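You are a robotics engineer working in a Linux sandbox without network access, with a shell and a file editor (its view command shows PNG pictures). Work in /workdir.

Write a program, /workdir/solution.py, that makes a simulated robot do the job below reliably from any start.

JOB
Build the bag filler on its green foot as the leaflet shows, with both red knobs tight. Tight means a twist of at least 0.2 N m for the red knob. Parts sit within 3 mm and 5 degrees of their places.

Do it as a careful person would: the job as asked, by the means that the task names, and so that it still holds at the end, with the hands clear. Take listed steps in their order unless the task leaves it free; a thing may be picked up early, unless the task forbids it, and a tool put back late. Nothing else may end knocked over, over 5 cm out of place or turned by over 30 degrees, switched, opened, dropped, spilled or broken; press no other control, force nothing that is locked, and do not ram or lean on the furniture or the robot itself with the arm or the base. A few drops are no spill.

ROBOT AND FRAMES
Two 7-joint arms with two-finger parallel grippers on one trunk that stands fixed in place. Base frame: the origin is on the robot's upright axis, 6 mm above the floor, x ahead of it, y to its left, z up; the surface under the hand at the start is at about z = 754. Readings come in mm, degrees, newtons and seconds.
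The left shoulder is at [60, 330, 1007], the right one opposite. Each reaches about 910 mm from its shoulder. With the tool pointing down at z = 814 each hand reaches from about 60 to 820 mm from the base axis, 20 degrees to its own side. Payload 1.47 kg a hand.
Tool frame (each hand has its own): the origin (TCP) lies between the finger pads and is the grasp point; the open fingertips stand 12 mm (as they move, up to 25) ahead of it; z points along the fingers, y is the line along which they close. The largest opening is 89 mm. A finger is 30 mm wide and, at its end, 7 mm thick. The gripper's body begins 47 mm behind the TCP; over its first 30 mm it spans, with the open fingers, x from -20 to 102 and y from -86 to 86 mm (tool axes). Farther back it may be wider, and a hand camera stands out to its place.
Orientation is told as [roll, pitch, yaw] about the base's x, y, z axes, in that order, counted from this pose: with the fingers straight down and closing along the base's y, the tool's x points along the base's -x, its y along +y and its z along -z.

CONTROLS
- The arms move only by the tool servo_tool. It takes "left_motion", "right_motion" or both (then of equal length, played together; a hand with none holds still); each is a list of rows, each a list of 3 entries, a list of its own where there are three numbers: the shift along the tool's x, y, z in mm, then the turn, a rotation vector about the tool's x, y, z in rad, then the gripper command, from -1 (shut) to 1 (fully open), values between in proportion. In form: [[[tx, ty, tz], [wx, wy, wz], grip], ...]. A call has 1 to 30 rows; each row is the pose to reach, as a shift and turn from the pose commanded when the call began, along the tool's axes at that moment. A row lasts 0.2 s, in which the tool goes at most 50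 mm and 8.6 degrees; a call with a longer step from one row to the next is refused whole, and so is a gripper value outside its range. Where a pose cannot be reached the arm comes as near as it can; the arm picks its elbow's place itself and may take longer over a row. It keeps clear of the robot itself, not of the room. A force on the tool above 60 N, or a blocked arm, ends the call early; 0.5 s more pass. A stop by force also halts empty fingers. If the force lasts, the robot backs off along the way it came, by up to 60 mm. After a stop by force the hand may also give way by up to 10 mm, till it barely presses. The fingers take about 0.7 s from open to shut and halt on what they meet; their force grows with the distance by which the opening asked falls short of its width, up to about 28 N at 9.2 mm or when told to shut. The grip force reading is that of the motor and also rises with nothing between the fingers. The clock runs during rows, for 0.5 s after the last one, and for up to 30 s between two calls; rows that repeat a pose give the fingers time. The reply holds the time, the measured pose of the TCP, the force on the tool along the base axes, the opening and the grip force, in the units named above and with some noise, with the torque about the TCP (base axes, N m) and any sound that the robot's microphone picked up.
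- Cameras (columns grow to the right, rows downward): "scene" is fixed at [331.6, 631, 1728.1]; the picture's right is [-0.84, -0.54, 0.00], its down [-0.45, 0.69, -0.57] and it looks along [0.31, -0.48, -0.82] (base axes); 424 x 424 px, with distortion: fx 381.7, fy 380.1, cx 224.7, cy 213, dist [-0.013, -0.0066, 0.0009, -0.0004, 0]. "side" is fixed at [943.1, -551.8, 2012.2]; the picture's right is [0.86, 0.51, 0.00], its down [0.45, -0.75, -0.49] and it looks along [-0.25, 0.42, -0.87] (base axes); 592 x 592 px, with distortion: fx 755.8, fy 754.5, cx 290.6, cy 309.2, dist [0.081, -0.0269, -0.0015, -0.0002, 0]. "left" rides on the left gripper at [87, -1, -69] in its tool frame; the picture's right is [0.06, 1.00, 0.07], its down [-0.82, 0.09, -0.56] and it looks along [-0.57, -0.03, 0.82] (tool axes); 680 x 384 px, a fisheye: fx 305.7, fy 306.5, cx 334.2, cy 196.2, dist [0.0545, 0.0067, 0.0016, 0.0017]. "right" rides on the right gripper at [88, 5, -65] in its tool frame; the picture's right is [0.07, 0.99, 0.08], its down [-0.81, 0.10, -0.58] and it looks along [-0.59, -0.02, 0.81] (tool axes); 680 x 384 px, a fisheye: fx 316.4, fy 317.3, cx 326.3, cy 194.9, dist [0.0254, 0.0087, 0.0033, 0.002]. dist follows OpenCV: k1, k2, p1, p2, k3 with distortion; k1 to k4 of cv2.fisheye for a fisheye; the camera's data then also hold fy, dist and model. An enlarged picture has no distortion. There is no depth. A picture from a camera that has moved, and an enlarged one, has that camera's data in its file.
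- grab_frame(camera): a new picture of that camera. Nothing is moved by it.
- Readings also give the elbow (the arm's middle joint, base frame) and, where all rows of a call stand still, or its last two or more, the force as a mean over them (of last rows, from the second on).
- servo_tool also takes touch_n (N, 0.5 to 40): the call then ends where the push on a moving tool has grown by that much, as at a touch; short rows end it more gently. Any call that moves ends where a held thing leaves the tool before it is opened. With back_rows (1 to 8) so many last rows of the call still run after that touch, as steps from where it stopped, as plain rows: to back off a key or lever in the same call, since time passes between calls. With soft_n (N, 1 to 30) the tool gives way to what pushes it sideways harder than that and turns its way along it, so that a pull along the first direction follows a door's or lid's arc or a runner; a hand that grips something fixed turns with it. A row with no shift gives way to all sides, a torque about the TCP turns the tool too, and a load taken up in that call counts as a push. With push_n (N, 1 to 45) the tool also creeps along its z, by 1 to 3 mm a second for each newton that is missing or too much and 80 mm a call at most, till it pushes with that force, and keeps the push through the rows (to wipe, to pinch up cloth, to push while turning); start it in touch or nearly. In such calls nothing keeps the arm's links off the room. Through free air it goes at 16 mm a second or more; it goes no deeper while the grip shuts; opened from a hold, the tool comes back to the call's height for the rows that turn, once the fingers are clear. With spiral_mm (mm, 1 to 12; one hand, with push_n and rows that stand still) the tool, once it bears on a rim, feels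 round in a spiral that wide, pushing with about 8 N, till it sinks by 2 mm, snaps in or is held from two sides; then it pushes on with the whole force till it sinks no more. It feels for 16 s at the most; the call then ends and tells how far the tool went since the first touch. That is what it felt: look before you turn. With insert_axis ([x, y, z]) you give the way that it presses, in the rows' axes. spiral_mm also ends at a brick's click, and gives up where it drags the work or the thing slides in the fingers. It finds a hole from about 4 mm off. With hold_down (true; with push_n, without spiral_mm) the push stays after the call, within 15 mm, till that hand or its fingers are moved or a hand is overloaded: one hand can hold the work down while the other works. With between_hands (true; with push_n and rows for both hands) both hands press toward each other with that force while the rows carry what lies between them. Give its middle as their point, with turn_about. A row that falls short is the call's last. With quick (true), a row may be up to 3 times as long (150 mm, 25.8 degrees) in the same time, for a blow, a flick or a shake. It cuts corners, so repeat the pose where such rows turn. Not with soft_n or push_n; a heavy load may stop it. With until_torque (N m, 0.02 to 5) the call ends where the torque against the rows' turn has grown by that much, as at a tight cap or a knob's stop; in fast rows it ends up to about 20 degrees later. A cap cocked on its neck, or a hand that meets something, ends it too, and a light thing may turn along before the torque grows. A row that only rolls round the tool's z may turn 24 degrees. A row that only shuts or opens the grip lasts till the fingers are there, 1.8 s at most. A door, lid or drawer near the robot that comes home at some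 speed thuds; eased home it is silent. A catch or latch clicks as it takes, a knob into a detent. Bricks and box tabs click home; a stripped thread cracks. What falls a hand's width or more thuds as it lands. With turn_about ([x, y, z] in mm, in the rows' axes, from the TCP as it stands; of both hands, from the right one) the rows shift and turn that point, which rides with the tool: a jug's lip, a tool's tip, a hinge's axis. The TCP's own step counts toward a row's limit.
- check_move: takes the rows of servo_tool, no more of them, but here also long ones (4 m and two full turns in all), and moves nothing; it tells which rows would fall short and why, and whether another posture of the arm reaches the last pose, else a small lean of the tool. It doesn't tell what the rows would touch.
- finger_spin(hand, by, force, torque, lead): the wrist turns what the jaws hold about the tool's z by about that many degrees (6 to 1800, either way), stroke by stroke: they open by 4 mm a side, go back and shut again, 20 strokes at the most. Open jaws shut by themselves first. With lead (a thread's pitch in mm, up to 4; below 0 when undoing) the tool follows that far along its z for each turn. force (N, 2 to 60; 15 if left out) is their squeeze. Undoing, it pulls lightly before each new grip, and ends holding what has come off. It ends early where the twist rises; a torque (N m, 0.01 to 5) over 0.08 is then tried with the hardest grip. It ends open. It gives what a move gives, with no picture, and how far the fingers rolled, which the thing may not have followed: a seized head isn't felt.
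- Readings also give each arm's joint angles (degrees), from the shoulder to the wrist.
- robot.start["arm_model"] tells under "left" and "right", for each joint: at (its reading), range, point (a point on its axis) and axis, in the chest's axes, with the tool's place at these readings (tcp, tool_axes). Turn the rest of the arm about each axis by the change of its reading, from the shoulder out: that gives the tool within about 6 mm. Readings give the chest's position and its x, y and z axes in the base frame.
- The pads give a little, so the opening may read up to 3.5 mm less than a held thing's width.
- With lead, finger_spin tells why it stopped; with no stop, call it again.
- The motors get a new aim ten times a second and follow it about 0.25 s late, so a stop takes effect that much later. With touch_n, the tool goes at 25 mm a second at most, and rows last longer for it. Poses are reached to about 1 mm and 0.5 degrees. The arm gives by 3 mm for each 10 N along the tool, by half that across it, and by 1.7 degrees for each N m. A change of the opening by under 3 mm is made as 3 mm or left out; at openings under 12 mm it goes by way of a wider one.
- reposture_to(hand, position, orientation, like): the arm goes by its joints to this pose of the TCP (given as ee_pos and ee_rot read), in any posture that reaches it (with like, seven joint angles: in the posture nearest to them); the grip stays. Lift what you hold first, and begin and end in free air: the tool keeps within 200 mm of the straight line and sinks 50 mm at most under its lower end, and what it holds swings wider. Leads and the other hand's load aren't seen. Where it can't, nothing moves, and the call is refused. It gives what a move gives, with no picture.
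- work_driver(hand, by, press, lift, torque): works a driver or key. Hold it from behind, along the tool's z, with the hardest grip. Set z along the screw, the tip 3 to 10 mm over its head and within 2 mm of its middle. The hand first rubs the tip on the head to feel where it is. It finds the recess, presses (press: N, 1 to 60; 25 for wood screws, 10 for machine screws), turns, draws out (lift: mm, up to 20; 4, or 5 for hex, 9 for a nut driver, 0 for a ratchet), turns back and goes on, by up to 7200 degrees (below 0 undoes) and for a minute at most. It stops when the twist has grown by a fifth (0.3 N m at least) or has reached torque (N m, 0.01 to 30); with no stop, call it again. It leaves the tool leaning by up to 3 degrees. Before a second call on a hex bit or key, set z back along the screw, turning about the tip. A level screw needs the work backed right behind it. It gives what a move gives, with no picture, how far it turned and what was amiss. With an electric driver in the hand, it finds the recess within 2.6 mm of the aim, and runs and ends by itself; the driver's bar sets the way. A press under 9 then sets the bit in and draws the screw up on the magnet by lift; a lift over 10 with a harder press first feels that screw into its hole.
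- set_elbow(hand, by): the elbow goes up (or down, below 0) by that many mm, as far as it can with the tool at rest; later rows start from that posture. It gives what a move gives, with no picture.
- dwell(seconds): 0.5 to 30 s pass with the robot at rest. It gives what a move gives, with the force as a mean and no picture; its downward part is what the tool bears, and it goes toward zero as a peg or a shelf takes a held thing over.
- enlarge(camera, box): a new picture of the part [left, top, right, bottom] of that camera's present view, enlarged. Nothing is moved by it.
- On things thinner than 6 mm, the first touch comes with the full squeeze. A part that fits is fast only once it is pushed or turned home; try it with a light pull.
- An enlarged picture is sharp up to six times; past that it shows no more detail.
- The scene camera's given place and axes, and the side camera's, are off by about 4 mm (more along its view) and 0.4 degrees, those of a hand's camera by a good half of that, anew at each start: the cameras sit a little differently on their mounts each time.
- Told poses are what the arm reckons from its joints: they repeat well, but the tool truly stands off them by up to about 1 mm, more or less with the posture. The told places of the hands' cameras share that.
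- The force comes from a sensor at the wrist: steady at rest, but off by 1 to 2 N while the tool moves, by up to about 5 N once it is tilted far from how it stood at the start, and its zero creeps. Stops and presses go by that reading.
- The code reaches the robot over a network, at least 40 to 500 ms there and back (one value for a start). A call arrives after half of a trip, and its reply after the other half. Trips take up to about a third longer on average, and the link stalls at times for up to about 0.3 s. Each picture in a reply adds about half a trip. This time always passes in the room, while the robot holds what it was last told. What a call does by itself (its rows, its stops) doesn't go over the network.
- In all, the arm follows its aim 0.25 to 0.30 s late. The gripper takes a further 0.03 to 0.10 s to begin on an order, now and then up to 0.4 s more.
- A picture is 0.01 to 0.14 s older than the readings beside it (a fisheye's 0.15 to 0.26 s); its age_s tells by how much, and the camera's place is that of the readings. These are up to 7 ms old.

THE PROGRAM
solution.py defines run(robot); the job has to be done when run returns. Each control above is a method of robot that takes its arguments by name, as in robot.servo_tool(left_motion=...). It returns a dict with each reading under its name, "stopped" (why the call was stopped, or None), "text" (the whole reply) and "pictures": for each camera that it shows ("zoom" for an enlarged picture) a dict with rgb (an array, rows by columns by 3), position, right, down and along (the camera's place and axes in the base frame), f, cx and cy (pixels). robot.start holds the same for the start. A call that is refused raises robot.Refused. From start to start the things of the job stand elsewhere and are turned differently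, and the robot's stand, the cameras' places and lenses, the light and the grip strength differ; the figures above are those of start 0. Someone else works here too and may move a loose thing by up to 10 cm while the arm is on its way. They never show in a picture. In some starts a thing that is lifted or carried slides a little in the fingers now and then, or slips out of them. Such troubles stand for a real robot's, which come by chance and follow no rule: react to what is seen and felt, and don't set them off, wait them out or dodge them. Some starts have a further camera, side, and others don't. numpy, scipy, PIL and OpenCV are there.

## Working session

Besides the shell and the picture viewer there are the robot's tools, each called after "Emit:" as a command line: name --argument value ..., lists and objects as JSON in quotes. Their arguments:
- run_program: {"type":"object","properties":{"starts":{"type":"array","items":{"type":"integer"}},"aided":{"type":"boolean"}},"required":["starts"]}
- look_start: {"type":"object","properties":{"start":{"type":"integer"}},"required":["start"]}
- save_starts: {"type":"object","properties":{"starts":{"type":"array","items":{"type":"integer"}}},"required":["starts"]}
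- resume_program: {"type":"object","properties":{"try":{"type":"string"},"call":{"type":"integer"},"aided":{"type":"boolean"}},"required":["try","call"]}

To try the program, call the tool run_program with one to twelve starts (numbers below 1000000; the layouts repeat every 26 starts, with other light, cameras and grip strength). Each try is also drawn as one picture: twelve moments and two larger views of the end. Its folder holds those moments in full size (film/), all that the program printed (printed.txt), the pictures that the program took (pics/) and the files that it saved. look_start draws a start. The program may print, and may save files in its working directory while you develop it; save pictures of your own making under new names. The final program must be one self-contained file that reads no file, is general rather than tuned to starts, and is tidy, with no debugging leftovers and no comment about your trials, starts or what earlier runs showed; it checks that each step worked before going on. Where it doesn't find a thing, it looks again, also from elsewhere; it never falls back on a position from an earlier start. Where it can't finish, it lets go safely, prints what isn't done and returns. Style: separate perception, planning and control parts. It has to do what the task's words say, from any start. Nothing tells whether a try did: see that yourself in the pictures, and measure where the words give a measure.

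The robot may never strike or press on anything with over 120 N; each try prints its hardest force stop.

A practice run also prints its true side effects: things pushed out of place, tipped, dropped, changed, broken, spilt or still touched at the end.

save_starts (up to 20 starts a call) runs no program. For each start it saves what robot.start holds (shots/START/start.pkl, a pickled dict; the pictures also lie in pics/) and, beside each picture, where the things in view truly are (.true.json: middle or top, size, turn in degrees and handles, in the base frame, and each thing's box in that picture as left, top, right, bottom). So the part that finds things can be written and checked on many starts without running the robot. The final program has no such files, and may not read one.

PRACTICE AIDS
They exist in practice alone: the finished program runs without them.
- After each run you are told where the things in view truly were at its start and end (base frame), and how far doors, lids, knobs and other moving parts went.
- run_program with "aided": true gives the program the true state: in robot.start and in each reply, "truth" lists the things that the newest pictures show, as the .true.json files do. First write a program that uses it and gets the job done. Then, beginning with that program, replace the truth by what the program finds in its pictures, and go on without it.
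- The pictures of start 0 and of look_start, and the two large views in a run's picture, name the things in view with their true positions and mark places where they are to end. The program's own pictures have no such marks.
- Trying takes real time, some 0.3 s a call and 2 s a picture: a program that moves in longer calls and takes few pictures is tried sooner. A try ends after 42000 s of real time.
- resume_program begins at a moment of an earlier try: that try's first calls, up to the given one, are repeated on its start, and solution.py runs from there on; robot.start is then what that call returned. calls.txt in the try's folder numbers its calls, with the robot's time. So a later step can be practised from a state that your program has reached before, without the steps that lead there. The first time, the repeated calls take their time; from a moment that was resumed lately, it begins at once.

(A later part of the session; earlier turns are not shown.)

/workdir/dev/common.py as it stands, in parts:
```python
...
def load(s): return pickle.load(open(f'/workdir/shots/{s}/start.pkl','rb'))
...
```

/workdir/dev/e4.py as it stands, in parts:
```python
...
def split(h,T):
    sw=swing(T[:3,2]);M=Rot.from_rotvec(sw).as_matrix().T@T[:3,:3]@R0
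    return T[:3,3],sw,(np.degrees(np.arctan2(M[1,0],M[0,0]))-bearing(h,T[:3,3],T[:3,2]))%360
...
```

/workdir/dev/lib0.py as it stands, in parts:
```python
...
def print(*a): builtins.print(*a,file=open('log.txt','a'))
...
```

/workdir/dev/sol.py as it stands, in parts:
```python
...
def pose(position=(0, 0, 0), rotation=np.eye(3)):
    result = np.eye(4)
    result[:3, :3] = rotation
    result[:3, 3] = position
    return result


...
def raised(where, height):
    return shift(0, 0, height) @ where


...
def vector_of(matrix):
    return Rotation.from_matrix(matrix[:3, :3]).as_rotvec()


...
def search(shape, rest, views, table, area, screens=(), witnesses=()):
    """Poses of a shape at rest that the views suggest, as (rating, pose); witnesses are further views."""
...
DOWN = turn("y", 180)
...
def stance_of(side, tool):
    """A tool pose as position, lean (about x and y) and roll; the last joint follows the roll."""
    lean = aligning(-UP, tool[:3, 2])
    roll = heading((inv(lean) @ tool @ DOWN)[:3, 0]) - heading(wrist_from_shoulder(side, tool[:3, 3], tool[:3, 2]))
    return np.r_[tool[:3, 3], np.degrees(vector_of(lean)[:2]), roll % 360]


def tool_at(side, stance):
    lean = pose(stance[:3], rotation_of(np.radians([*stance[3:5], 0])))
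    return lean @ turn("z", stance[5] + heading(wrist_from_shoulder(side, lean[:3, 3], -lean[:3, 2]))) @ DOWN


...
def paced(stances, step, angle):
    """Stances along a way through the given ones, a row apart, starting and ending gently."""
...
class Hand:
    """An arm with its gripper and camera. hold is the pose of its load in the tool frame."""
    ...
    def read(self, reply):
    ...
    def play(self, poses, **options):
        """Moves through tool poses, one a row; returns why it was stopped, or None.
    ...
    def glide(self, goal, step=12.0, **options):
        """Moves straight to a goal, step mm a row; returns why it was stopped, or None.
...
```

Emit:
run_program --starts '[132,136,137,139,140,141]' --aided true

```text
start 132: the program ran to its end; ended at 780 s after 308 calls; force stops 0; side effects: none; picture: runs/018_start132/film.png
truly, at the start (base frame, mm): green filler foot middle [638.0, -124.0, 777.0], turned -30.0 degrees; square leg middle [642.0, 77.0, 835.0], turned 149.0 degrees; square leg middle [609.0, 16.0, 835.0], turned 61.0 degrees; white bag cup middle [566.0, -458.0, 816.0], turned 107.0 degrees; green bridge plate middle [497.0, -357.0, 781.0], turned 80.0 degrees; orange hopper middle [619.0, -354.0, 818.0], turned 159.0 degrees; red knob middle [576.0, 84.0, 789.0], turned -154.0 degrees; red knob middle [562.0, 25.0, 789.0], turned -71.0 degrees; hopper board middle [563.0, -389.0, 781.0], turned -105.0 degrees; leg block middle [603.0, 59.0, 768.0], turned -119.0 degrees
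truly, at the end (base frame, mm): green filler foot middle [475.0, -88.0, 777.0], turned -7.0 degrees; square leg middle [554.0, -99.0, 841.0], turned 172.0 degrees; square leg middle [395.0, -78.0, 841.0], turned 81.0 degrees; white bag cup middle [474.0, -88.0, 820.0], turned 159.0 degrees; green bridge plate middle [475.0, -89.0, 900.0], turned 173.0 degrees; orange hopper middle [476.0, -89.0, 919.0], turned -171.0 degrees; red knob middle [554.0, -99.0, 916.0], turned -14.0 degrees; red knob middle [395.0, -78.0, 916.0], turned 167.0 degrees; hopper board middle [563.0, -389.0, 781.0], turned -105.0 degrees; white counting dish middle [282.0, -653.0, 774.0], turned -93.0 degrees
truly, parts that move: carton flap turns from 0 (shut) to 80 (open) degrees: -0.1 at the start, -0.1 to -0.1 on the way, -0.1 at the end; kitchen scale tare button slides from 0 (shut) to 2 (open) mm: -0 at the start, -0 to -0 on the way, -0 at the end
The bag filler is built and both knobs are tight.

start 136: the program ran to its end; ended at 858 s after 322 calls; force stops 0; side effects: none; picture: runs/018_start136/film.png
truly, at the start (base frame, mm): green filler foot middle [703.0, 231.0, 771.0], turned 6.0 degrees; square leg middle [655.0, 457.0, 830.0], turned 81.0 degrees; square leg middle [648.0, 387.0, 830.0], turned -94.0 degrees; white bag cup middle [798.0, -77.0, 810.0], turned -157.0 degrees; green bridge plate middle [713.0, -28.0, 776.0], turned 105.0 degrees; orange hopper middle [825.0, 25.0, 812.0], turned 136.0 degrees; red knob middle [590.0, 466.0, 783.0], turned 11.0 degrees; red knob middle [589.0, 406.0, 783.0], turned -36.0 degrees; leg block middle [627.0, 425.0, 763.0], turned -96.0 degrees; hopper board middle [790.0, -30.0, 776.0],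 turned -80.0 degrees; bag filler leaflet middle [787.0, 661.0, 886.0], turned -79.0 degrees
truly, at the end (base frame, mm): green filler foot middle [630.0, 234.0, 771.0], turned -3.0 degrees; square leg middle [550.0, 238.0, 836.0], turned 85.0 degrees; square leg middle [710.0, 229.0, 836.0], turned -94.0 degrees; white bag cup middle [630.0, 234.0, 814.0], turned 170.0 degrees; green bridge plate middle [630.0, 233.0, 895.0], turned -3.0 degrees; orange hopper middle [630.0, 233.0, 913.0], turned 148.0 degrees; red knob middle [710.0, 229.0, 910.0], turned 96.0 degrees; red knob middle [550.0, 238.0, 910.0], turned 55.0 degrees; white counting dish middle [602.0, -395.0, 769.0], turned -59.0 degrees; leg block middle [627.0, 425.0, 763.0], turned -96.0 degrees
truly, parts that move: carton flap turns from 0 (shut) to 80 (open) degrees: -0.1 at the start, -0.1 to -0.1 on the way, -0.1 at the end; kitchen scale tare button slides from 0 (shut) to 2 (open) mm: -0 at the start, -0 to -0 on the way, -0 at the end
Trouble: the foot has moved
The bag filler is built and both knobs are tight.

start 137: the program ran to its end; ended at 1097 s after 411 calls; force stops 0; side effects: none; picture: runs/018_start137/film.png
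truly, at the start (base frame, mm): green filler foot middle [641.0, -95.0, 779.0], turned 25.0 degrees; square leg middle [581.0, 99.0, 837.0], turned 95.0 degrees; square leg middle [584.0, 29.0, 837.0], turned 177.0 degrees; white bag cup middle [715.0, -458.0, 810.0], turned 64.0 degrees; green bridge plate middle [550.0, -374.0, 781.0], turned -67.0 degrees; orange hopper middle [649.0, -363.0, 820.0], turned 27.0 degrees; red knob middle [538.0, 79.0, 791.0], turned 91.0 degrees; red knob middle [546.0, 7.0, 791.0], turned 113.0 degrees; leg block middle [557.0, 63.0, 771.0], turned -87.0 degrees; hopper board middle [594.0, -400.0, 784.0], turned -103.0 degrees; bag filler leaflet middle [748.0, 324.0, 893.0], turned -91.0 degrees; carton flap middle [819.0, -97.0, 763.0], turned to -0.1 degrees (shut 0.0, open 80.0)
truly, at the end (base frame, mm): green filler foot middle [440.0, -140.0, 779.0], turned -24.0 degrees; square leg middle [367.0, -108.0, 843.0], turned 65.0 degrees; square leg middle [513.0, -173.0, 843.0], turned 155.0 degrees; white bag cup middle [440.0, -140.0, 822.0], turned 100.0 degrees; green bridge plate middle [440.0, -141.0, 903.0], turned -23.0 degrees; orange hopper middle [440.0, -141.0, 921.0], turned 58.0 degrees; red knob middle [367.0, -108.0, 918.0], turned -73.0 degrees; red knob middle [513.0, -173.0, 918.0], turned -58.0 degrees; hopper board middle [594.0, -400.0, 784.0], turned -103.0 degrees; bag filler leaflet middle [748.0, 324.0, 893.0], turned -91.0 degrees; amber tab packet middle [588.0, 621.0, 770.0], turned 89.0 degrees; white counting dish middle [334.0, -712.0, 777.0], turned -99.0 degrees
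truly, parts that move: carton flap turns from 0 (shut) to 80 (open) degrees: -0.1 at the start, -0.1 to -0.1 on the way, -0.1 at the end; kitchen scale tare button slides from 0 (shut) to 2 (open) mm: -0 at the start, -0 to -0 on the way, -0 at the end
Trouble: the foot is not where it was seen
Trouble: the foot is not where it was seen
Trouble: the foot is not where it was seen
Trouble: the foot is not where it was seen
The bag filler is built and both knobs are tight.

start 139: the program ran to its end; ended at 870 s after 299 calls; force stops 0; side effects: none; picture: runs/018_start139/film.png
truly, at the start (base frame, mm): green filler foot middle [663.0, 85.0, 772.0], turned -15.0 degrees; square leg middle [534.0, 289.0, 828.0], turned -65.0 degrees; square leg middle [556.0, 223.0, 828.0], turned -156.0 degrees; white bag cup middle [625.0, -248.0, 809.0], turned -45.0 degrees; green bridge plate middle [532.0, -172.0, 775.0], turned -124.0 degrees; orange hopper middle [661.0, -133.0, 811.0], turned 71.0 degrees; red knob middle [498.0, 251.0, 782.0], turned -161.0 degrees; red knob middle [507.0, 186.0, 782.0], turned -26.0 degrees; leg block middle [521.0, 248.0, 762.0], turned -71.0 degrees; hopper board middle [612.0, -177.0, 775.0], turned -95.0 degrees
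truly, at the end (base frame, mm): green filler foot middle [581.0, 76.0, 770.0], turned 7.0 degrees; square leg middle [502.0, 66.0, 834.0], turned -84.0 degrees; square leg middle [661.0, 86.0, 834.0], turned -173.0 degrees; white bag cup middle [581.0, 76.0, 813.0], turned 7.0 degrees; green bridge plate middle [582.0, 76.0, 894.0], turned 7.0 degrees; orange hopper middle [581.0, 75.0, 912.0], turned 46.0 degrees; red knob middle [661.0, 86.0, 909.0], turned 20.0 degrees; red knob middle [502.0, 66.0, 909.0], turned 88.0 degrees; white counting dish middle [419.0, -528.0, 768.0], turned -71.0 degrees; leg block middle [521.0, 248.0, 762.0], turned -71.0 degrees; bag filler leaflet middle [665.0, 542.0, 884.0], turned -81.0 degrees
truly, parts that move: carton flap turns from 0 (shut) to 80 (open) degrees: -0.2 at the start, -0.2 to -0.1 on the way, -0.1 at the end; kitchen scale tare button slides from 0 (shut) to 2 (open) mm: -0 at the start, -0 to -0 on the way, -0 at the end
The bag filler is built and both knobs are tight.

start 140: the program ran to its end; ended at 866 s after 390 calls; force stops 0; side effects: none; picture: runs/018_start140/film.png
truly, at the start (base frame, mm): green filler foot middle [683.0, 28.0, 776.0], turned -15.0 degrees; square leg middle [643.0, 257.0, 835.0], turned -3.0 degrees; square leg middle [634.0, 188.0, 835.0], turned -103.0 degrees; white bag cup middle [746.0, -371.0, 784.0], turned 84.0 degrees; green bridge plate middle [515.0, -241.0, 781.0], turned -97.0 degrees; orange hopper middle [671.0, -250.0, 814.0], turned 172.0 degrees; red knob middle [603.0, 245.0, 788.0], turned 51.0 degrees; red knob middle [575.0, 186.0, 788.0], turned 113.0 degrees; leg block middle [614.0, 226.0, 768.0], turned -98.0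 degrees; hopper board middle [584.0, -250.0, 781.0], turned -97.0 degrees
truly, at the end (base frame, mm): green filler foot middle [565.0, 43.0, 776.0], turned -6.0 degrees; square leg middle [645.0, 35.0, 841.0], turned -6.0 degrees; square leg middle [485.0, 51.0, 841.0], turned -96.0 degrees; white bag cup middle [746.0, -371.0, 784.0], turned 84.0 degrees; green bridge plate middle [515.0, -241.0, 781.0], turned -97.0 degrees; orange hopper middle [671.0, -250.0, 814.0], turned 172.0 degrees; red knob middle [603.0, 245.0, 788.0], turned 51.0 degrees; red knob middle [574.0, 186.0, 788.0], turned 113.0 degrees; white counting dish middle [247.0, -604.0, 774.0], turned -136.0 degrees; hopper board middle [584.0, -250.0, 781.0], turned -97.0 degrees; leg block middle [613.0, 226.0, 768.0], turned -98.0 degrees; kitchen scale middle [536.0, -671.0, 767.0], turned -56.0 degrees
truly, parts that move: carton flap turns from 0 (shut) to 80 (open) degrees: -0.1 at the start, -0.1 to -0.1 on the way, -0.1 at the end
Trouble: the right hand did not get to its goal: it fell short
Trouble: the right hand did not get to its goal: it fell short
Trouble: the right hand did not get to its goal: it fell short
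Trouble: the right hand did not get to its goal: it fell short
Trouble: the right hand did not get to its goal: it fell short
Trouble: the right hand did not get to its goal: it fell short
Trouble: the right hand did not get to its goal: it fell short
Trouble: the right hand did not get to its goal: it fell short
Trouble: the right hand did not get to its goal: it fell short
Trouble: the right hand did not get to its goal: it fell short
Trouble: the right hand did not get to its goal: it fell short
Trouble: the right hand did not get to its goal: it fell short
Trouble: the right hand did not get to its goal: it fell short
Trouble: the right hand did not get to its goal: it fell short
Trouble: the right hand did not get to its goal: it fell short
Not done: cup, bridge plate, first knob, second knob, hopper

start 141: the program ran to its end; ended at 930 s after 337 calls; force stops 0; side effects: none; picture: runs/018_start141/film.png
truly, at the start (base frame, mm): green filler foot middle [714.0, -115.0, 778.0], turned 31.0 degrees; square leg middle [741.0, 129.0, 837.0], turned 97.0 degrees; square leg middle [750.0, 60.0, 837.0], turned -168.0 degrees; white bag cup middle [734.0, -440.0, 817.0], turned 55.0 degrees; green bridge plate middle [585.0, -332.0, 783.0], turned -103.0 degrees; orange hopper middle [762.0, -316.0, 816.0], turned 47.0 degrees; red knob middle [699.0, 140.0, 790.0], turned -87.0 degrees; red knob middle [685.0, 51.0, 790.0], turned 69.0 degrees; hopper board middle [653.0, -347.0, 783.0], turned -103.0 degrees
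truly, at the end (base frame, mm): green filler foot middle [518.0, -14.0, 778.0], turned -32.0 degrees; square leg middle [585.0, -57.0, 843.0], turned 57.0 degrees; square leg middle [450.0, 28.0, 843.0], turned 146.0 degrees; white bag cup middle [518.0, -14.0, 821.0], turned 99.0 degrees; green bridge plate middle [518.0, -15.0, 902.0], turned -32.0 degrees; orange hopper middle [517.0, -16.0, 920.0], turned 74.0 degrees; red knob middle [585.0, -57.0, 917.0], turned -15.0 degrees; red knob middle [450.0, 28.0, 917.0], turned 167.0 degrees; white counting dish middle [345.0, -664.0, 776.0], turned -113.0 degrees; hopper board middle [653.0, -347.0, 783.0], turned -103.0 degrees
truly, parts that move: carton flap turns from 0 (shut) to 80 (open) degrees: -0.1 at the start, -0.1 to -0.1 on the way, -0.1 at the end
The bag filler is built and both knobs are tight.
```

```bash
cd /workdir && dev/lg 018_start140 | grep -n -m3 TROUBLE; dev/lg 018_start137 | grep TROUBLE;  dev/lg 018_start136 | grep TROUBLE; ls runs/017_start132 runs/017_start132/pics | head -20; ls runs/017_start132/pics | wc -l; tail -30 runs/017_start132/calls.txt | cut -c1-200
```

```text
69:279s #145 TROUBLE the right hand did not get to its goal: it fell short
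71:280s #146 TROUBLE the right hand did not get to its goal: it fell short
73:281s #147 TROUBLE the right hand did not get to its goal: it fell short
623s #244 TROUBLE the foot is not where it was seen
900s #325 TROUBLE the foot is not where it was seen
945s #344 TROUBLE the foot is not where it was seen
988s #362 TROUBLE the foot is not where it was seen
79s #33 TROUBLE the foot has moved
runs/017_start132:
calls.txt
film
film.png
pics
printed.txt
solution.py

runs/017_start132/pics:
000_left.json
000_left.png
000_right.json
000_right.png
000_scene.json
000_scene.png
000_side.json
000_side.png
001_left.json
001_left.png
002_right.json
394
529 1265.4 s enlarge
530 1271.5 s servo_tool
531 1271.5 s enlarge
532 1277.1 s servo_tool
533 1279.3 s servo_tool
534 1279.3 s enlarge
535 1282.3 s servo_tool
536 1282.3 s enlarge
537 1285.6 s servo_tool
538 1285.6 s enlarge
539 1289.1 s servo_tool
540 1289.2 s enlarge
541 1294.9 s servo_tool
542 1295.9 s servo_tool
543 1296.0 s enlarge
544 1302.0 s servo_tool
545 1302.1 s enlarge
546 1307.6 s servo_tool
547 1309.8 s servo_tool
548 1309.8 s enlarge
549 1312.8 s servo_tool
550 1312.9 s enlarge
551 1316.1 s servo_tool
552 1316.2 s enlarge
553 1319.7 s servo_tool
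554 1319.7 s enlarge
555 1325.3 s servo_tool
556 1326.3 s servo_tool
557 1326.4 s enlarge
558 1331.4 s servo_tool
```

```bash
cd /workdir && V=1 W=230 dev/lg 018_start140 132 148; echo; W=200 dev/lg 018_start137 236 262;  W=200 dev/lg 018_start137 316 400 | grep -v '^ [a-z]' ; echo; dev/lg 018_start136 20 34
```

```text
234s #132 . l 2 [483.9 51.4 883.5] [-0.3 0.4 84.6] F [2.6 0.3 -2.1] [-0.01 -0.23 0.01] w 17.8 J [-2. 51. -61.] 
235s #133 . l 2 [483.8 50.8 883.9] [0.2 0.6 84.6] F [-0.3 0.0 0.0] [0.0 -0.05 0.0] w 44.4 J [-1. 52. -61.] 
237s #134 . l 8 [483.9 51.4 961.1] [0.2 0.6 84.6] F [-0.2 0.3 0.1] [-0.05 -0.03 0.0] w 44.4 J [-0. 63. -62.] 
253s #135 . l 21 [390.7 399.4 1091.5] [-0.2 0.4 -168.2] F [-0.2 0.4 0.2] [-0.06 -0.04 0.0] w 44.4 J [-3. 85. 3.] 
253s #135 > inspect right
254s #136 . r 2 [390.8 -399.8 1090.5] [-0.1 -0.2 168.1] F [0.1 -0.1 -0.5] [0.01 0.01 0.0] w 88.9 J [-16. 88. 17.] 
260s #137 . r 23 [564.8 43.5 1019.9] [0.4 0.0 146.6] F [0.4 -0.3 -0.6] [0.06 0.05 0.0] w 88.9 J [8. 85. 66.] 
264s #139 . r 20 [564.4 43.4 1021.5] [0.1 0.3 -74.8] F [0.2 -0.5 -0.8] [0.09 0.02 -0.01] w 88.9 J [-4. 84. -66.] 
266s #140 . r 7 [564.8 42.9 1022.0] [0.4 0.1 -38.5] F [0.5 -0.5 -0.6] [0.1 0.06 -0.01] w 88.9 J [-6. 84. -102.] 
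266s #141 =refit_foot[27] pic49 0.87 cam [0. -0. -0.] [2.4 -0.6 -0. ] 1s foot@[564.4 42.6 775.1] tilt 0.0 err [-0.6 -0.4 -0.9] (0) moved 1.4 0.1
266s #141 =refit_mounted[28] pic49 1.0 0s leg@[644.3 34.6 839.5] tilt 0.1 err [-0.7 -0.4 -1.5] (0) moved 0.3 0.2
266s #141 =refit_mounted[29] pic49 1.0 0s leg@[485. 50. 839.6] tilt 0.0 err [0. -1. -1.4] (0) moved 0.4 0.5
266s #141 > locate right cup
272s #142 . r 19 [624.9 -358.3 901.9] [43.5 -13.4 -82.0] F [0.5 -0.2 -0.7] [0.04 -0.03 0.02] w 88.9 J [-65. -25. -36.] 
277s #144 . r 21 [648.2 -363.6 941.5] [-26.6 37.6 136.2] F [0.6 -0.4 -0.8] [0.06 -0.03 0.05] w 88.9 J [-92. -32. 133.] 
279s #145 . r 14 [655.1 -365.0 941.2] [-43.9 12.3 98.4] F [0.5 -0.4 -0.7] [0.05 -0.03 0.03] w 88.9 J [-89. -35. 175.] {right hand out of reach approached as far as the arm can: row 7 (row 7: joint 7 at its end (1 is at the shoulde
279s #145 TROUBLE the right hand did not get to its goal: it fell short
279s #145 > survey
280s #146 . r 17 [653.1 -361.1 944.1] [-43.4 13.4 100.1] F [0.6 -0.1 -0.5] [0.01 -0.01 0.01] w 88.9 J [-92. -34. 175.] {right hand out of reach approached as far as the arm can: row 2 (row 2: joint 7 at its end (1 is at the should
280s #146 TROUBLE the right hand did not get to its goal: it fell short
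280s #146 > survey
281s #147 . r 17 [650.3 -356.1 948.8] [-42.5 14.7 101.8] F [0.6 -0.2 -0.2] [0.0 0.05 0.02] w 88.9 J [-92. -38. 176.] {right hand out of reach approached as far as the arm can: row 2 (row 2: joint 7 at its end (1 is at the shoulder
281s #147 TROUBLE the right hand did not get to its goal: it fell short
281s #147 > survey
285s #148 . r 16 [564.7 -200.3 1090.3] [0.3 30.9 -179.9] F [0.7 -0.4 -1.0] [0.07 0.01 0.02] w 88.9 J [-122. -73. 156.] 

606s #237 > inspect left
623s #244 =refit_foot[53] pic69 None 1s foot@[448.5 -142.9 778.7] tilt 0.0 err [1.5 -24.9 -0.3] (0) moved 0.0 0.0
623s #244 TROUBLE the foot is not where it was seen
623s #244 > survey
642s #256 =refit[55] pic75 0.79 1s leg block@[557.8 63.4 769.8] tilt 0.0 err [0.8 0.4 -1.2] (0) moved 0.0 0.5
642s #256 =refit[56] pic75 0.93 1s hopper board@[595. -398.5 784.3] tilt 0.0 err [1. 1.5 0.3] (0) moved 0.2 0.6
642s #256 =survey[54] pic75 None 8s 
 plate@[447.8 -117. 903.6] tilt 0.3 err [0.8 0. 0.6] (0) 
 knob@[527.5 -125.4 918.3] tilt 0.0 err [1.5 0.6 0.3] (0) 
 leg@[527.3 -125.4 844.4] tilt 0.1 err [1.3 0.6 1.4] (0) 
 leg@[368. -110.1 844.4] tilt 0.1 err [1. -0.1 1.4] (0) 
 cup@[447.7 -117.6 822.9] tilt 0.2 err [0.7 0.4 0.9] (0) 
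 foot@[447.7 -117.5 779.9] tilt 0.0 err [0.7 0.5 0.9] (0) 
 hopper@[650.4 -361.5 820.8] tilt 1.1 err [1.4 1.5 0.8] (0) 
 leg block@[557.8 63.4 769.8] tilt 0.0 err [0.8 0.4 -1.2] (0) 
 knob@[538.8 79.3 791.2] tilt 3.5 err [0.8 0.3 0.2] (0) 
 hopper board@[595. -398.5 784.3] tilt 0.0 err [1. 1.5 0.3] (0) 
655s #257 > inspect left
878s #317 twist 0.30
885s #319 > inspect right
900s #325 =refit_foot[69] pic84 None 1s foot@[446.2 -117.6 778.4] tilt 0.0 err [6.2 22.4 -0.6] (0) moved 0.0 0.0
900s #325 TROUBLE the foot is not where it was seen
900s #325 > survey
918s #337 =refit[71] pic90 0.78 1s leg block@[558.2 64.2 769.6] tilt 0.0 err [1.2 1.2 -1.4] (0) moved 0.1 0.7
918s #337 =refit[72] pic90 0.87 1s hopper board@[595. -399.2 781.9] tilt 0.0 err [1. 0.8 -2.1] (0) moved 0.5 0.7
918s #337 =survey[70] pic90 None 8s 
931s #338 > inspect right
945s #344 =refit_foot[73] pic92 None 1s foot@[447.5 -119.4 776.5] tilt 0.0 err [7.5 20.6 -2.5] (0) moved 0.0 0.0
945s #344 TROUBLE the foot is not where it was seen
945s #344 > survey
961s #355 =refit[75] pic98 0.82 1s leg block@[558.4 64. 771.1] tilt 0.0 err [1.4 1. 0.1] (0) moved 0.1 0.4
961s #355 =refit[76] pic98 0.85 1s hopper board@[596.8 -398.4 783.9] tilt 0.0 err [2.8 1.6 -0.1] (0) moved 0.2 0.2
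961s #355 =survey[74] pic98 None 8s 
974s #356 > inspect right
988s #362 =refit_foot[77] pic100 None 1s foot@[445.6 -118.5 779.6] tilt 0.0 err [5.6 21.5 0.6] (0) moved 0.0 0.0
988s #362 TROUBLE the foot is not where it was seen
988s #362 > survey
1004s #373 =refit[79] pic106 0.84 1s leg block@[557.7 63.4 769.8] tilt 0.0 err [0.7 0.4 -1.2] (0) moved 0.0 0.3
1004s #373 =refit[80] pic106 0.93 1s hopper board@[594.6 -399. 783.6] tilt 0.0 err [0.6 1. -0.4] (0) moved 0.1 0.6
1004s #373 =survey[78] pic106 None 7s 
1016s #374 > inspect right
1030s #380 =refit_foot[81] pic108 0.77 cam [-0. 0. -0.] [0. -0.5 -0.1] 1s foot@[440.3 -140.1 779.1] tilt 0.0 err [0.3 -0.1 0.1] (0) moved 0.6 0.2
1030s #380 =refit_mounted[82] pic108 1.0 0s leg@[513.5 -172.5 843.6] tilt 0.1 err [0.5 0.5 0.6] (0) moved 0.0 0.0
1030s #380 =refit_mounted[83] pic108 1.0 0s leg@[366.9 -108. 843.6] tilt 0.1 err [-0.1 0. 0.6] (0) moved 0.0 0.0
1030s #380 =refit_mounted[84] pic108 1.0 0s cup@[440.2 -140.4 822. ] tilt 0.2 err [0.2 -0.4 0. ] (0) moved 0.6 0.8
1030s #380 =refit_mounted[85] pic108 1.0 0s plate@[440.3 -140.7 902.4] tilt 0.1 err [0.3 0.3 -0.6] (0) moved 0.8 0.7
1030s #380 =refit_mounted[86] pic108 1.0 0s knob@[513.5 -172.4 918.3] tilt 0.1 err [0.5 0.6 0.3] (0) moved 0.3 0.4
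1030s #380 =refit_mounted[87] pic108 1.0 0s knob@[366.5 -108. 918.1] tilt 0.1 err [-0.5 -0. 0.1] (0) moved 0.3 16.8
1030s #380 > locate right hopper
1040s #384 =refit[89] pic110 0.94 0s hopper@[648.9 -362.4 820.2] tilt 0.0 err [-0.1 0.6 0.2] (0) moved 2.4 2.3
1040s #384 =pin_down[88] pic110 1.0 0s hopper@[648.9 -362.4 820.2] tilt 0.0 err [-0.1 0.6 0.2] (0) moved 2.4 2.3
1040s #384 > pick right hopper cost 0.0 lean 0 at [-0. 43. 104.9] open 30 relay False 
1046s #387 =refit[90] pic111 0.93 0s hopper@[648.7 -362.4 820.1] tilt 0.0 err [-0.3 0.6 0.1] (0) moved 0.2 0.0
1056s #393 =refit_held[91] pic112 0.76 0s hopper@[649.2 -360.6 873.2] tilt 1.0 err [2.2 1.4 -1.8] (0) moved 2.5 1.1
1056s #393 > insert right hopper
1056s #393 > aim right hopper
1062s #395 =refit_held[92] pic113 0.85 0s hopper@[439.5 -143. 979.8] tilt 0.9 err [-0.5 -0. -0.2] (1) moved 2.8 0.9
1062s #395 =refit_built[93] pic113 0.72 0s foot@[440.1 -140. 779.1] tilt 0.0 err [0.1 -0. 0.1] (0) moved 0.2 0.0
1062s #395 > lower right 
1075s #400 lower 0.15

51s #24 =refit[1] pic13 0.8 1s leg block@[627.9 424.5 762.1] tilt 0.0 err [0.9 -0.5 -0.9] (0) moved 0.9 0.5
51s #24 =refit[2] pic13 0.87 1s hopper board@[789.1 -31.3 775.6] tilt 0.0 err [-0.9 -1.3 -0.4] (0) moved 0.2 1.0
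51s #24 =survey[0] pic13 None 28s 
 foot@[703.6 230.8 770.8] tilt 0.0 err [0.6 -0.2 -0.2] (0) 
 hopper@[824.5 23.9 811.9] tilt 2.0 err [-0.5 -1.1 -0.1] (0) 
 plate@[713.6 -29.4 775.7] tilt 0.2 err [0.6 -1.4 -0.3] (0) 
 leg block@[627.9 424.5 762.1] tilt 0.0 err [0.9 -0.5 -0.9] (0) 
 knob@[590.2 408.2 778.8] tilt 20.8 err [1.2 2.2 -4.2] (0) 
 knob@[591.5 466. 783.3] tilt 3.5 err [1.5 -0. 0.3] (0) 
 leg@[649.3 387.3 829.4] tilt 0.5 err [1.3 0.3 -0.6] (0) 
 leg@[655.5 455.3 831.8] tilt 0.8 err [0.5 -1.7 1.8] (0) 
 hopper board@[789.1 -31.3 775.6] tilt 0.0 err [-0.9 -1.3 -0.4] (0) 
 cup@[798.7 -77.7 809.9] tilt 0.3 err [0.7 -0.7 -0.1] (0) 
51s #24 > tow_foot 
63s #25 > inspect left
74s #30 =refit_foot[3] pic15 0.82 cam [0.1 0. 0. ] [-0.7 -0.3 -0. ] 1s foot@[702.7 231.1 771.4] tilt 0.0 err [-0.3 0.1 0.4] (0) moved 1.1 0.0
79s #33 TROUBLE the foot has moved
79s #33 > survey
```

```bash
cd /workdir && cat dev/rep.py dev/show.py dev/reg.py dev/p1.py dev/mc.py; ls dev
```

```text
from data import *
SH={s.name:s for s in (FOOT,LEG,CUP,PLATE,KNOB,HOPPER,BLOCK,BOARD,FITTINGS)}
CZ={v[0]:(k,v[1]) for k,v in NAMES.items()}
class Run:
    def __init__(s,name):
        s.d=glob.glob('/workdir/runs/'+name+'*')[0] if '_' not in name else '/workdir/runs/'+name
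        s.rec,s.meta=pickle.load(open(s.d+'/rec.pkl','rb'))
        s.files=sorted([f for f in glob.glob(s.d+'/pics/*.png') if not os.path.basename(f).startswith('000_')],key=lambda f:int(os.path.basename(f).split('_')[0]))
    def pic(s,i): return dict(s.meta[i],rgb=cv2.imread(s.files[i])[:,:,::-1].copy())
    def view(s,e):
        if isinstance(e,int): e=s.meta[e]['view']
        v=View(s.pic(e[1]),e[5],gripper_boxes(e[4]-2.5),e[3]);v.camera=e[2];v.id=e[1];v.tool=e[5];v.opening=e[4];return v
    def state(s,n):
        e=s.rec[n];sc=Scene();sc.table,sc.edge,sc.bare_spots=e['table'],e['edge'],e['spots']
        for nm,p,t in e['things']: th=Thing(SH[nm],p);th.tight=t;sc.things.append(th)
        def dec(x): return sc.things[x[1]] if x[0]=='thing' else s.view(x) if x[0]=='view' else [dec(v) for v in x[1]] if x[0]=='list' else STEPS[x[1]] if x[0]=='step' else Grasp(*x[1]) if x[0]=='grasp' else x[1]
        return sc,[dec(x) for x in e['a']],e
    def truth(s,i,shape,near):
        n,cz=CZ[shape];T=[t for t in s.meta[i]['truth'] if t['name']==n]
        return min(T,key=lambda t:norm(carry(near,[0,0,cz])-t['centre'])) if T else None
    def err(s,i,shape,p):
        t=s.truth(i,shape,p);return carry(p,[0,0,CZ[shape][1]])-t['centre'] if t else None
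    def survey_args(s,n):
        sc,a,e=s.state(n);last=max(v.id for v in a[0]);zs=[]
        for i in range(last+1,len(s.meta)):
            w=s.meta[i].get('view')
            if not w or s.meta[i].get('model')=='fisheye' or abs(w[5][2,3]-OVERVIEW_HEIGHT)>4: break
            zs.append(i)
        s.used=[]
        @functools.lru_cache(maxsize=None)
        def enl(area):
            c=np.r_[np.add(area[:2],area[2:])/2,sc.table+60]
            def off(i):
                m=s.meta[i];l=carry(inv(m['view'][2]),c);return angle_between(l,[(340-m['cx'])/m['f'],(340-m['cy'])/m['f'],1])
            i=min(zs[::2],key=lambda i:off(i)+off(i+1));s.used.append(i);return [s.view(i),s.view(i+1)]
        return sc,a[0],enl
from rep import *
R=Run(sys.argv[1]);ids=[int(x) for x in sys.argv[3:]]
sheet([R.pic(i)['rgb'] for i in ids],'z.jpg',min(len(ids),1800//int(sys.argv[2])),int(sys.argv[2]),ids)
from rep import *
from multiprocessing import Pool
kinds=sys.argv[2].split(',')
def one(d):
    R=Run(os.path.basename(d));o={}
    for n,e in enumerate(R.rec):
        if e['f'] not in kinds: continue
        sc,a,e=R.state(n);f=e['f']
        th=a[0] if isinstance(a[0],Thing) else sc.foot if f in('refit_foot','refit_built') else sc.part_at(a[0])
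        V=[x for x in a if isinstance(x,View)] or [x for x in a if isinstance(x,list)][0]
        t0=time.time();r=getattr(sc,f)(*a,**e['k'])
        if f=='refit_foot': r=0 if r is None else rating(FOOT,th.pose,r[1] if isinstance(r,list) else [v.moved(r) for v in V],sc.screens(th))
        if f in('pin_down','refit_mounted'): r=rating(th.shape,th.pose,V,sc.screens(th))
        er=R.err(V[-1].id,th.shape,th.pose) if th.shape in CZ else None
        o[d[-12:],n]=(f,th.shape.name,float(r),np.full(3,np.nan) if er is None else er,time.time()-t0)
    return o
if __name__=='__main__':
    ds=[d for p in sys.argv[1].split(',') for d in sorted(glob.glob('/workdir/runs/'+p+'*')) if os.path.exists(d+'/rec.pkl')]
    O={}
    for o in Pool(2).imap(one,ds): O.update(o)
    pickle.dump(O,open('reg_%s.pkl'%os.environ.get('SOL','sol'),'wb'))
    for k in sorted({v[:2] for v in O.values()}):
        E=[(kk,v) for kk,v in O.items() if v[:2]==k];S=np.array([v[2] for _,v in E]);D=np.array([norm(v[3]) for _,v in E]);ok=D<10
        print(*k,len(E),'score',np.percentile(S[ok],[0,10,50]).round(2),'err',np.percentile(D[ok],[50,90,100]).round(1),'bad',S[D>=10].round(2),'t %.1f'%np.mean([v[4] for _,v in E]),E[np.argmin(S+9*~ok)][0])
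from rep import *
for a in sys.argv[1:]:
    d,n=a.split(':');R=Run(d);sc,a,e=R.state(int(n))
    sc.things=[]
    for nm,p,t in e['after']: th=Thing(SH[nm],p);th.tight=t;sc.things.append(th)
    P=Planner(sc);t0=time.time();st=sc.open_steps()[0];th,p=P.next_transfer(st)
    print(d,n,st.name,th.shape.name,p and (round(p.cost,1),p.side,p.grasp.opening,round(angle_between(-UP,p.grasp.tool[:3,2])),p.grasp.tool[:3,3],p.stopover is not None),round(time.time()-t0))
from t3 import *
import sys
shape={'h':HOPPER,'c':CUP,'l':LEG,'k':KNOB,'p':PLATE}[sys.argv[1]];tilt=float(sys.argv[2]);xr=(float(sys.argv[3]),float(sys.argv[4]));N=int(sys.argv[5])
def one(i):
    rng=np.random.default_rng(i);s=int(rng.integers(26));S=true_scene(truth(s));P=Planner(S)
    if S.missing(): return None
    for _ in range(3):
        w=P.tow()
        if not w: break
        S.foot.pose=w.tools[-1]@inv(w.tools[0])@S.foot.pose
    for st in STEPS:
        t=S.loose(st.shape)[0]
        if st.shape is shape: break
        t.pose=S.target(st)
    while True:
        x,y,yaw=rng.uniform(*xr),rng.uniform(-400,300),rng.uniform(0,360)
        w=shape.resting(x,y,S.table,(tilt,0),yaw);t.pose=raised(w,S.table-carry(w,shape.skin)[:,2].min())
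        if all(o.distance(t.skin).min()>3 for o in S.others(t)): break
    t0=time.time();p=P.transfer(t,S.target(st))
    return (round(x),round(y),round(yaw),None if not p else round(p.cost),p and p.stopover is not None,round(time.time()-t0))
r=[o for o in Pool(2).imap(one,range(N)) if o]
print(len(r),'none',sum(o[3] is None for o in r),'relay',sum(bool(o[4]) for o in r),'maxtime',max(o[5] for o in r));print(sorted(o[:3] for o in r if o[3] is None))
ba.py
build.sh
bundle.py
common.py
data.py
e1.py
e2.py
e3.py
e4.py
ed.py
fing0.py
fing1.py
fing2.py
h1.py
h2.py
k1.py
k2.py
k3.py
k4.py
k5.py
lg
lib0.py
mc.py
meas0.py
meas1.py
p1.py
par13.pkl
probe.py
reg.py
reg_sol.pkl
reg_sol_old.pkl
rep.py
scene_a.jpg
scene_b.jpg
show.py
sol.py
sol_old.py
sv.py
t1.py
t2.py
t3.py
v0.py
v1.py
v2.py
v3.py
v4.py
v5.py
w1.py
w2.py
w3.py
w4.py
w5.py
w6.py
w7.py
w8.py
w9.py
z.jpg
z2.jpg
```

```bash
cd /workdir && V=1 W=200 dev/lg 018_start137 205 237 | cut -c1-190; grep -h "twist" runs/01[4-8]*/log.txt | grep -v '>' | grep -v ' \. ' | awk '{print $NF}' | sort | uniq -c
```

```text
446s #205 . r 5 [525.9 -124.8 943.3] [-0.1 -0.2 60.2] F [-0.1 -0.1 -2.0] [0.01 -0.09 0.01] w 29.2 J [11. 62. 135.] 
448s #206 . r 3 [526.0 -124.8 943.5] [-0.1 -0.2 60.2] F [-0.4 -0.1 -1.9] [0.0 -0.07 0.0] w 29.2 J [11. 62. 135.] 
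449s #207 . r 2 [526.7 -124.3 944.0] [-0.1 -0.1 60.2] F [-0.7 -0.4 -1.9] [-0.07 0.0 0.01] w 29.2 J [11. 62. 135.] 
450s #208 . r 2 [526.3 -124.4 945.1] [-0.2 -0.6 60.2] F [-0.2 0.2 0.3] [-0.03 -0.03 0.0] w 43.2 J [11. 61. 136.] 
450s #208 > tighten right knob
455s #209 . r 22 [526.6 -124.0 941.7] [0.3 0.0 143.6] F [-0.2 0.1 0.3] [-0.03 -0.04 0.01] w 43.2 J [9. 62. 54.] 
456s #210 . r 2 [526.7 -123.9 941.7] [0.3 0.0 143.6] F [-0.2 0.1 0.2] [-0.02 -0.05 0.01] w 43.2 J [9. 62. 54.] 
522s #211 . finger r 0 {hand: right by: 1800 lead: 1.25 torque: 0.12} [527.5 -124.2 938.1] [-0.1 -0.3 25.7] F [-0.2 0.2 0.3] [-0.03 -0.04 -0.01] w 45.2 J [4. 60. 175.] {fingers rolled: 1030.
568s #212 . finger r 0 {hand: right by: 1800 lead: 1.25 torque: 0.12} [525.9 -124.0 936.1] [0.4 0.1 167.8] F [-0.1 0.2 0.5] [-0.01 -0.03 0.0] w 45.2 J [-1. 60. 37.] the twist at the wrist ro
568s #212 > twist right 
570s #213 . r 3 [525.9 -124.0 936.1] [0.4 0.1 167.8] F [0.0 0.2 0.4] [-0.02 -0.02 0.0] w 45.2 J [-1. 60. 37.] 
571s #214 . r 2 [525.9 -124.0 936.1] [0.3 0.1 167.8] F [-0.2 0.2 0.5] [-0.01 -0.02 -0.01] w 29.2 J [-1. 60. 37.] 
573s #215 . r 3 [525.8 -124.2 936.1] [0.3 0.1 166.9] F [-0.1 -0.5 0.6] [0.02 0.0 0.15] w 29.2 J [-0. 60. 37.] 
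574s #216 . r 3 [525.9 -124.3 936.1] [0.2 0.1 165.4] F [0.1 -0.3 0.4] [-0.01 -0.05 0.3] w 29.2 J [-0. 60. 39.] 
575s #217 . r 3 [525.9 -124.5 936.1] [0.2 0.1 163.8] F [0.1 -0.4 0.5] [-0.03 -0.01 0.26] w 29.2 J [-0. 60. 40.] 
577s #218 . r 3 [525.8 -124.6 936.0] [0.2 0.1 162.5] F [-0.2 -0.5 0.6] [-0.05 -0.02 0.3] w 29.2 J [-0. 60. 42.] 
578s #219 . r 3 [525.7 -124.8 936.0] [0.2 0.1 160.9] F [-0.3 -0.6 0.8] [-0.07 -0.04 0.26] w 29.5 J [-0. 60. 43.] 
579s #220 . r 3 [526.0 -124.6 936.0] [0.3 0.1 159.1] F [-0.8 -0.9 0.4] [-0.04 -0.05 0.2] w 29.5 J [-0. 60. 45.] 
581s #221 . r 3 [526.0 -124.8 936.0] [0.3 0.1 158.0] F [-0.1 -0.3 0.4] [-0.04 -0.04 0.26] w 29.5 J [-0. 60. 46.] 
582s #222 . r 3 [525.4 -124.3 936.0] [0.3 0.1 156.2] F [0.1 -0.5 0.5] [-0.06 -0.05 0.12] w 29.5 J [-0. 60. 48.] 
584s #223 . r 3 [525.4 -124.4 936.0] [0.3 0.1 155.2] F [0.1 -0.5 0.5] [-0.03 0.0 0.25] w 29.5 J [-0. 60. 49.] 
585s #224 . r 3 [525.3 -124.5 936.0] [0.2 0.1 153.3] F [-0.3 -0.4 0.7] [-0.02 -0.03 0.15] w 29.5 J [-0. 60. 51.] 
586s #225 . r 3 [525.7 -124.2 936.0] [0.3 0.1 151.8] F [-0.3 -0.4 0.4] [-0.05 -0.04 0.28] w 29.5 J [-0. 60. 52.] 
588s #226 . r 3 [525.6 -124.4 936.0] [0.3 0.1 150.4] F [-0.2 -0.3 0.5] [-0.05 -0.04 0.3] w 29.5 J [-0. 60. 54.] 
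589s #227 . r 3 [525.6 -124.6 936.0] [0.2 0.1 149.1] F [-0.1 -0.4 0.4] [-0.03 -0.03 0.29] w 29.5 J [-0. 60. 55.] 
590s #228 . r 3 [525.5 -124.6 936.0] [0.4 0.1 147.4] F [-2.0 -1.5 0.8] [-0.09 -0.01 0.25] w 29.5 J [-0. 60. 57.] 
592s #229 . r 3 [525.8 -124.8 936.0] [0.2 0.1 146.1] F [0.4 -0.8 0.6] [-0.15 0.14 0.27] w 29.5 J [-0. 60. 58.] 
593s #230 . r 3 [525.4 -124.6 936.0] [0.4 0.2 144.6] F [-1.0 -0.2 0.9] [0.03 0.14 0.28] w 29.5 J [-0. 60. 60.] 
594s #231 . r 3 [526.1 -124.3 936.0] [0.4 0.2 142.8] F [-1.4 -1.1 0.5] [-0.07 -0.06 0.23] w 29.5 J [-0. 60. 61.] 
596s #232 . r 3 [526.0 -124.5 936.0] [0.3 0.2 141.4] F [-0.5 -0.5 0.4] [-0.04 -0.07 0.29] w 29.5 J [-0. 60. 63.] 
597s #233 . r 3 [525.9 -124.7 936.0] [0.3 0.1 140.0] F [-0.5 -0.6 0.4] [-0.04 -0.03 0.28] w 29.5 J [-0. 60. 64.] 
598s #234 . r 3 [525.9 -124.8 936.0] [0.2 0.1 138.2] F [-0.1 -0.1 0.4] [-0.03 -0.06 0.13] w 29.5 J [-0. 60. 66.] 
600s #235 . r 2 [525.9 -124.9 936.0] [0.2 0.1 137.7] F [-0.2 0.2 0.3] [-0.03 -0.03 -0.01] w 43.2 J [-0. 60. 66.] 
600s #235 twist 0.30
601s #236 . r 5 [525.9 -123.9 975.7] [0.2 0.2 137.7] F [-0.1 0.4 0.5] [-0.07 -0.03 0.0] w 43.2 J [-0. 66. 66.] 
606s #237 . r 20 [390.6 -400.6 1090.3] [0.2 0.2 167.9] F [-0.1 0.4 0.5] [-0.07 -0.02 -0.01] w 43.2 J [-10. 85. 10.] 
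606s #237 > inspect left
      2 0.30
      4 0.34
      8 0.35
      4 0.36
      2 0.37
      2 0.38
      3 0.40
      1 0.41
      1 0.42
      1 0.45
      1 0.49
```

```bash
cd /workdir && python - <<'E'
import pickle,glob,numpy as np,re
np.set_printoptions(suppress=True,precision=2,linewidth=200)
s=pickle.load(open(glob.glob('shots/*/start.pkl')[0],'rb'))
m=s['arm_model']
for side in m:
    print(side)
    if isinstance(m[side],dict):
        for k,v in m[side].items():
            if k=='joints':
                for j in v: print('  ',j)
            else: print('  ',k,v)
    else: print(m[side])
for f in sorted(glob.glob('runs/01[4-8]*/log.txt')):
    J=[]
    for l in open(f):
        m=re.search(r' J \[(.*?)\]',l)
        if m: J.append([float(x) for x in m.group(1).split()])
    J=np.array(J);print(f[5:18],len(J),'J5',J[:,0].min(),J[:,0].max(),'J6',J[:,1].min(),'J7',abs(J[:,2]).max(),(abs(J[:,0])>45).sum())
E
grep -h "check\|repost" runs/*/log.txt runs/*/printed.txt | head
```

```text
left
   at [71.09, -29.98, -39.91, 118.32, -18.77, 85.8, -143.4]
   range [[-175.0, 175.0], [-116.0, 118.0], [-175.0, 175.0], [-3.0, 181.0], [-175.0, 175.0], [-95.0, 178.0], [-175.0, 175.0]]
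   point [[60.0, 330.0, 0.0], [60.0, 330.0, 0.0], [12.5, 468.5, 253.8], [55.7, 446.4, 273.9], [349.1, 259.6, 322.0], [349.1, 259.6, 322.0], [410.2, 214.3, 224.9]]
   axis [[0.0, 0.0, -1.0], [0.946, 0.3241, 0.0], [0.162, -0.4728, -0.8662], [0.5455, 0.7743, -0.3207], [-0.8007, 0.5945, 0.0734], [0.5962, 0.8029, 0.0002], [0.0, -0.0003, 1.0]]
   slides [False, False, False, False, False, False, False]
   tcp [410.1, 214.4, 75.1]
   tool_axes [[-1.0, -0.0001, 0.0], [-0.0001, 1.0, 0.0003], [0.0, 0.0003, -1.0]]
right
   at [-29.31, 8.18, -14.45, 102.83, 2.16, 69.23, 135.65]
   range [[-175.0, 175.0], [-116.0, 118.0], [-175.0, 175.0], [-3.0, 181.0], [-175.0, 175.0], [-95.0, 178.0], [-175.0, 175.0]]
   point [[60.0, -330.0, 0.0], [60.0, -330.0, 0.0], [96.3, -350.4, 290.0], [133.8, -386.5, 282.8], [384.3, -627.6, 234.0], [384.3, -627.6, 234.0], [438.7, -680.9, 137.0]]
   axis [[0.0, 0.0, 1.0], [0.4896, 0.872, 0.0], [0.124, -0.0696, 0.9898], [0.6895, 0.7234, -0.0355], [0.6683, -0.6543, -0.354], [0.6995, 0.7146, -0.0003], [0.0002, -0.0006, -1.0]]
   slides [False, False, False, False, False, False, False]
   tcp [438.7, -680.9, -12.8]
   tool_axes [[-1.0, 0.0007, -0.0002], [0.0007, 1.0, -0.0006], [0.0002, -0.0006, -1.0]]
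014_start13/l 232 J5 -48.0 21.0 J6 31.0 J7 166.0 5
014_start16/l 273 J5 -41.0 60.0 J6 12.0 J7 175.0 29
014_start24/l 255 J5 -40.0 44.0 J6 19.0 J7 175.0 0
014_start4/lo 220 J5 -54.0 53.0 J6 13.0 J7 175.0 11
014_start5/lo 224 J5 -86.0 38.0 J6 13.0 J7 161.0 30
014_start8/lo 305 J5 -52.0 63.0 J6 27.0 J7 156.0 15
015_start105/ 252 J5 -37.0 84.0 J6 -10.0 J7 176.0 8
015_start106/ 12 J5 -36.0 -17.0 J6 36.0 J7 44.0 0
015_start107/ 242 J5 -57.0 15.0 J6 39.0 J7 168.0 6
015_start110/ 308 J5 -71.0 57.0 J6 26.0 J7 131.0 64
015_start113/ 188 J5 -54.0 52.0 J6 39.0 J7 124.0 21
015_start115/ 21 J5 -24.0 4.0 J6 33.0 J7 48.0 0
015_start116/ 8 J5 -34.0 -4.0 J6 35.0 J7 44.0 0
015_start118/ 219 J5 -24.0 18.0 J6 37.0 J7 165.0 0
015_start119/ 8 J5 -22.0 -12.0 J6 42.0 J7 34.0 0
015_start127/ 10 J5 -32.0 -6.0 J6 38.0 J7 42.0 0
015_start128/ 238 J5 -40.0 91.0 J6 12.0 J7 160.0 44
015_start129/ 8 J5 -20.0 -5.0 J6 33.0 J7 32.0 0
016_start106/ 487 J5 -127.0 81.0 J6 3.0 J7 156.0 133
016_start115/ 517 J5 -101.0 116.0 J6 13.0 J7 149.0 70
016_start116/ 498 J5 -38.0 152.0 J6 -1.0 J7 154.0 132
016_start119/ 469 J5 -116.0 114.0 J6 0.0 J7 175.0 162
016_start127/ 177 J5 -39.0 122.0 J6 21.0 J7 154.0 6
016_start128/ 1080 J5 -136.0 82.0 J6 -6.0 J7 146.0 137
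018_start132/ 223 J5 -57.0 34.0 J6 27.0 J7 176.0 2
018_start136/ 234 J5 -54.0 39.0 J6 24.0 J7 168.0 16
018_start137/ 294 J5 -30.0 45.0 J6 33.0 J7 175.0 0
018_start139/ 224 J5 -32.0 20.0 J6 24.0 J7 156.0 0
018_start140/ 234 J5 -146.0 18.0 J6 -96.0 J7 176.0 94
018_start141/ 246 J5 -32.0 29.0 J6 29.0 J7 158.0 0
```

```bash
cd /workdir && grep -n "servo" runs/018_start140/calls.txt | sed -n 88,97p; cat dev/sol.py > solution.py; cat >> solution.py <<'E'
def run(robot):
    np.set_printoptions(suppress=True,precision=0,linewidth=200)
    robot.start.update(robot.dwell(seconds=0.5))
    h=Hand(robot,'right')
    def P(p,r): return pose(p,Rotation.from_euler('xyz',r,degrees=True).as_matrix())@DOWN
    def show(n,r=None):
        r=r or robot.dwell(seconds=0.5);h.read(r);print(n,r['t'],r['right_ee_pos'],r['right_ee_rot'],np.array(r['right_joint angles']),np.array(r['right_elbow']),r['stopped'],round(h.stance[5]))
    def go(g,check=False):
        way=[tool_at('right',s) for s in paced([h.stance,stance_of('right',g)],44,7.5)]
        if check:
            mv=[inv(h.tool)@w for w in way[1::2]]
            r=robot.check_move(right_motion=[[m[:3,3].tolist(),vector_of(m).tolist(),1] for m in mv]);print({k:v for k,v in r.items() if k!='truth'})
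        h.play(way)
    show('start')
    r=robot.set_elbow(hand='right',by=200);show('elbow',r);print(r['text'][-300:])
    go(P([624.9,-358.3,901.9],[43.5,-13.4,-82.0]),1);show('a')
    go(P([648.2,-363.6,941.5],[-26.6,37.6,136.2]),1);show('b')
    go(P([655.1,-365.0,941.2],[-43.9,0,80]),1);show('c')
    r=robot.set_elbow(hand='right',by=200);show('elbow',r);print(r['text'][-300:])
    h.glide(raised(h.tool,120),30);show('up')
    r=robot.reposture_to(hand='right',position=[390,-400,1090],orientation=[0,0,168],like=[0,-20,0,110,0,85,0]);show('rep',r);print(r['text'][-300:])
    r=robot.reposture_to(hand='right',position=[390,-400,1090],orientation=[0,0,168],like=[0,-20,0,110,0,85,0]);show('rep',r);print(r['text'][-300:])
    r=robot.set_elbow(hand='right',by=-60);show('elbow',r)
    r=robot.set_elbow(hand='right',by=200);show('elbow',r)
E
```

```text
136:136 254.4 s servo_tool
137:137 259.6 s servo_tool
139:139 264.4 s servo_tool
140:140 266.3 s servo_tool
142:142 271.8 s servo_tool
144:144 277.0 s servo_tool
145:145 279.0 s servo_tool
146:146 280.0 s servo_tool
147:147 281.0 s servo_tool
148:148 284.8 s servo_tool
```

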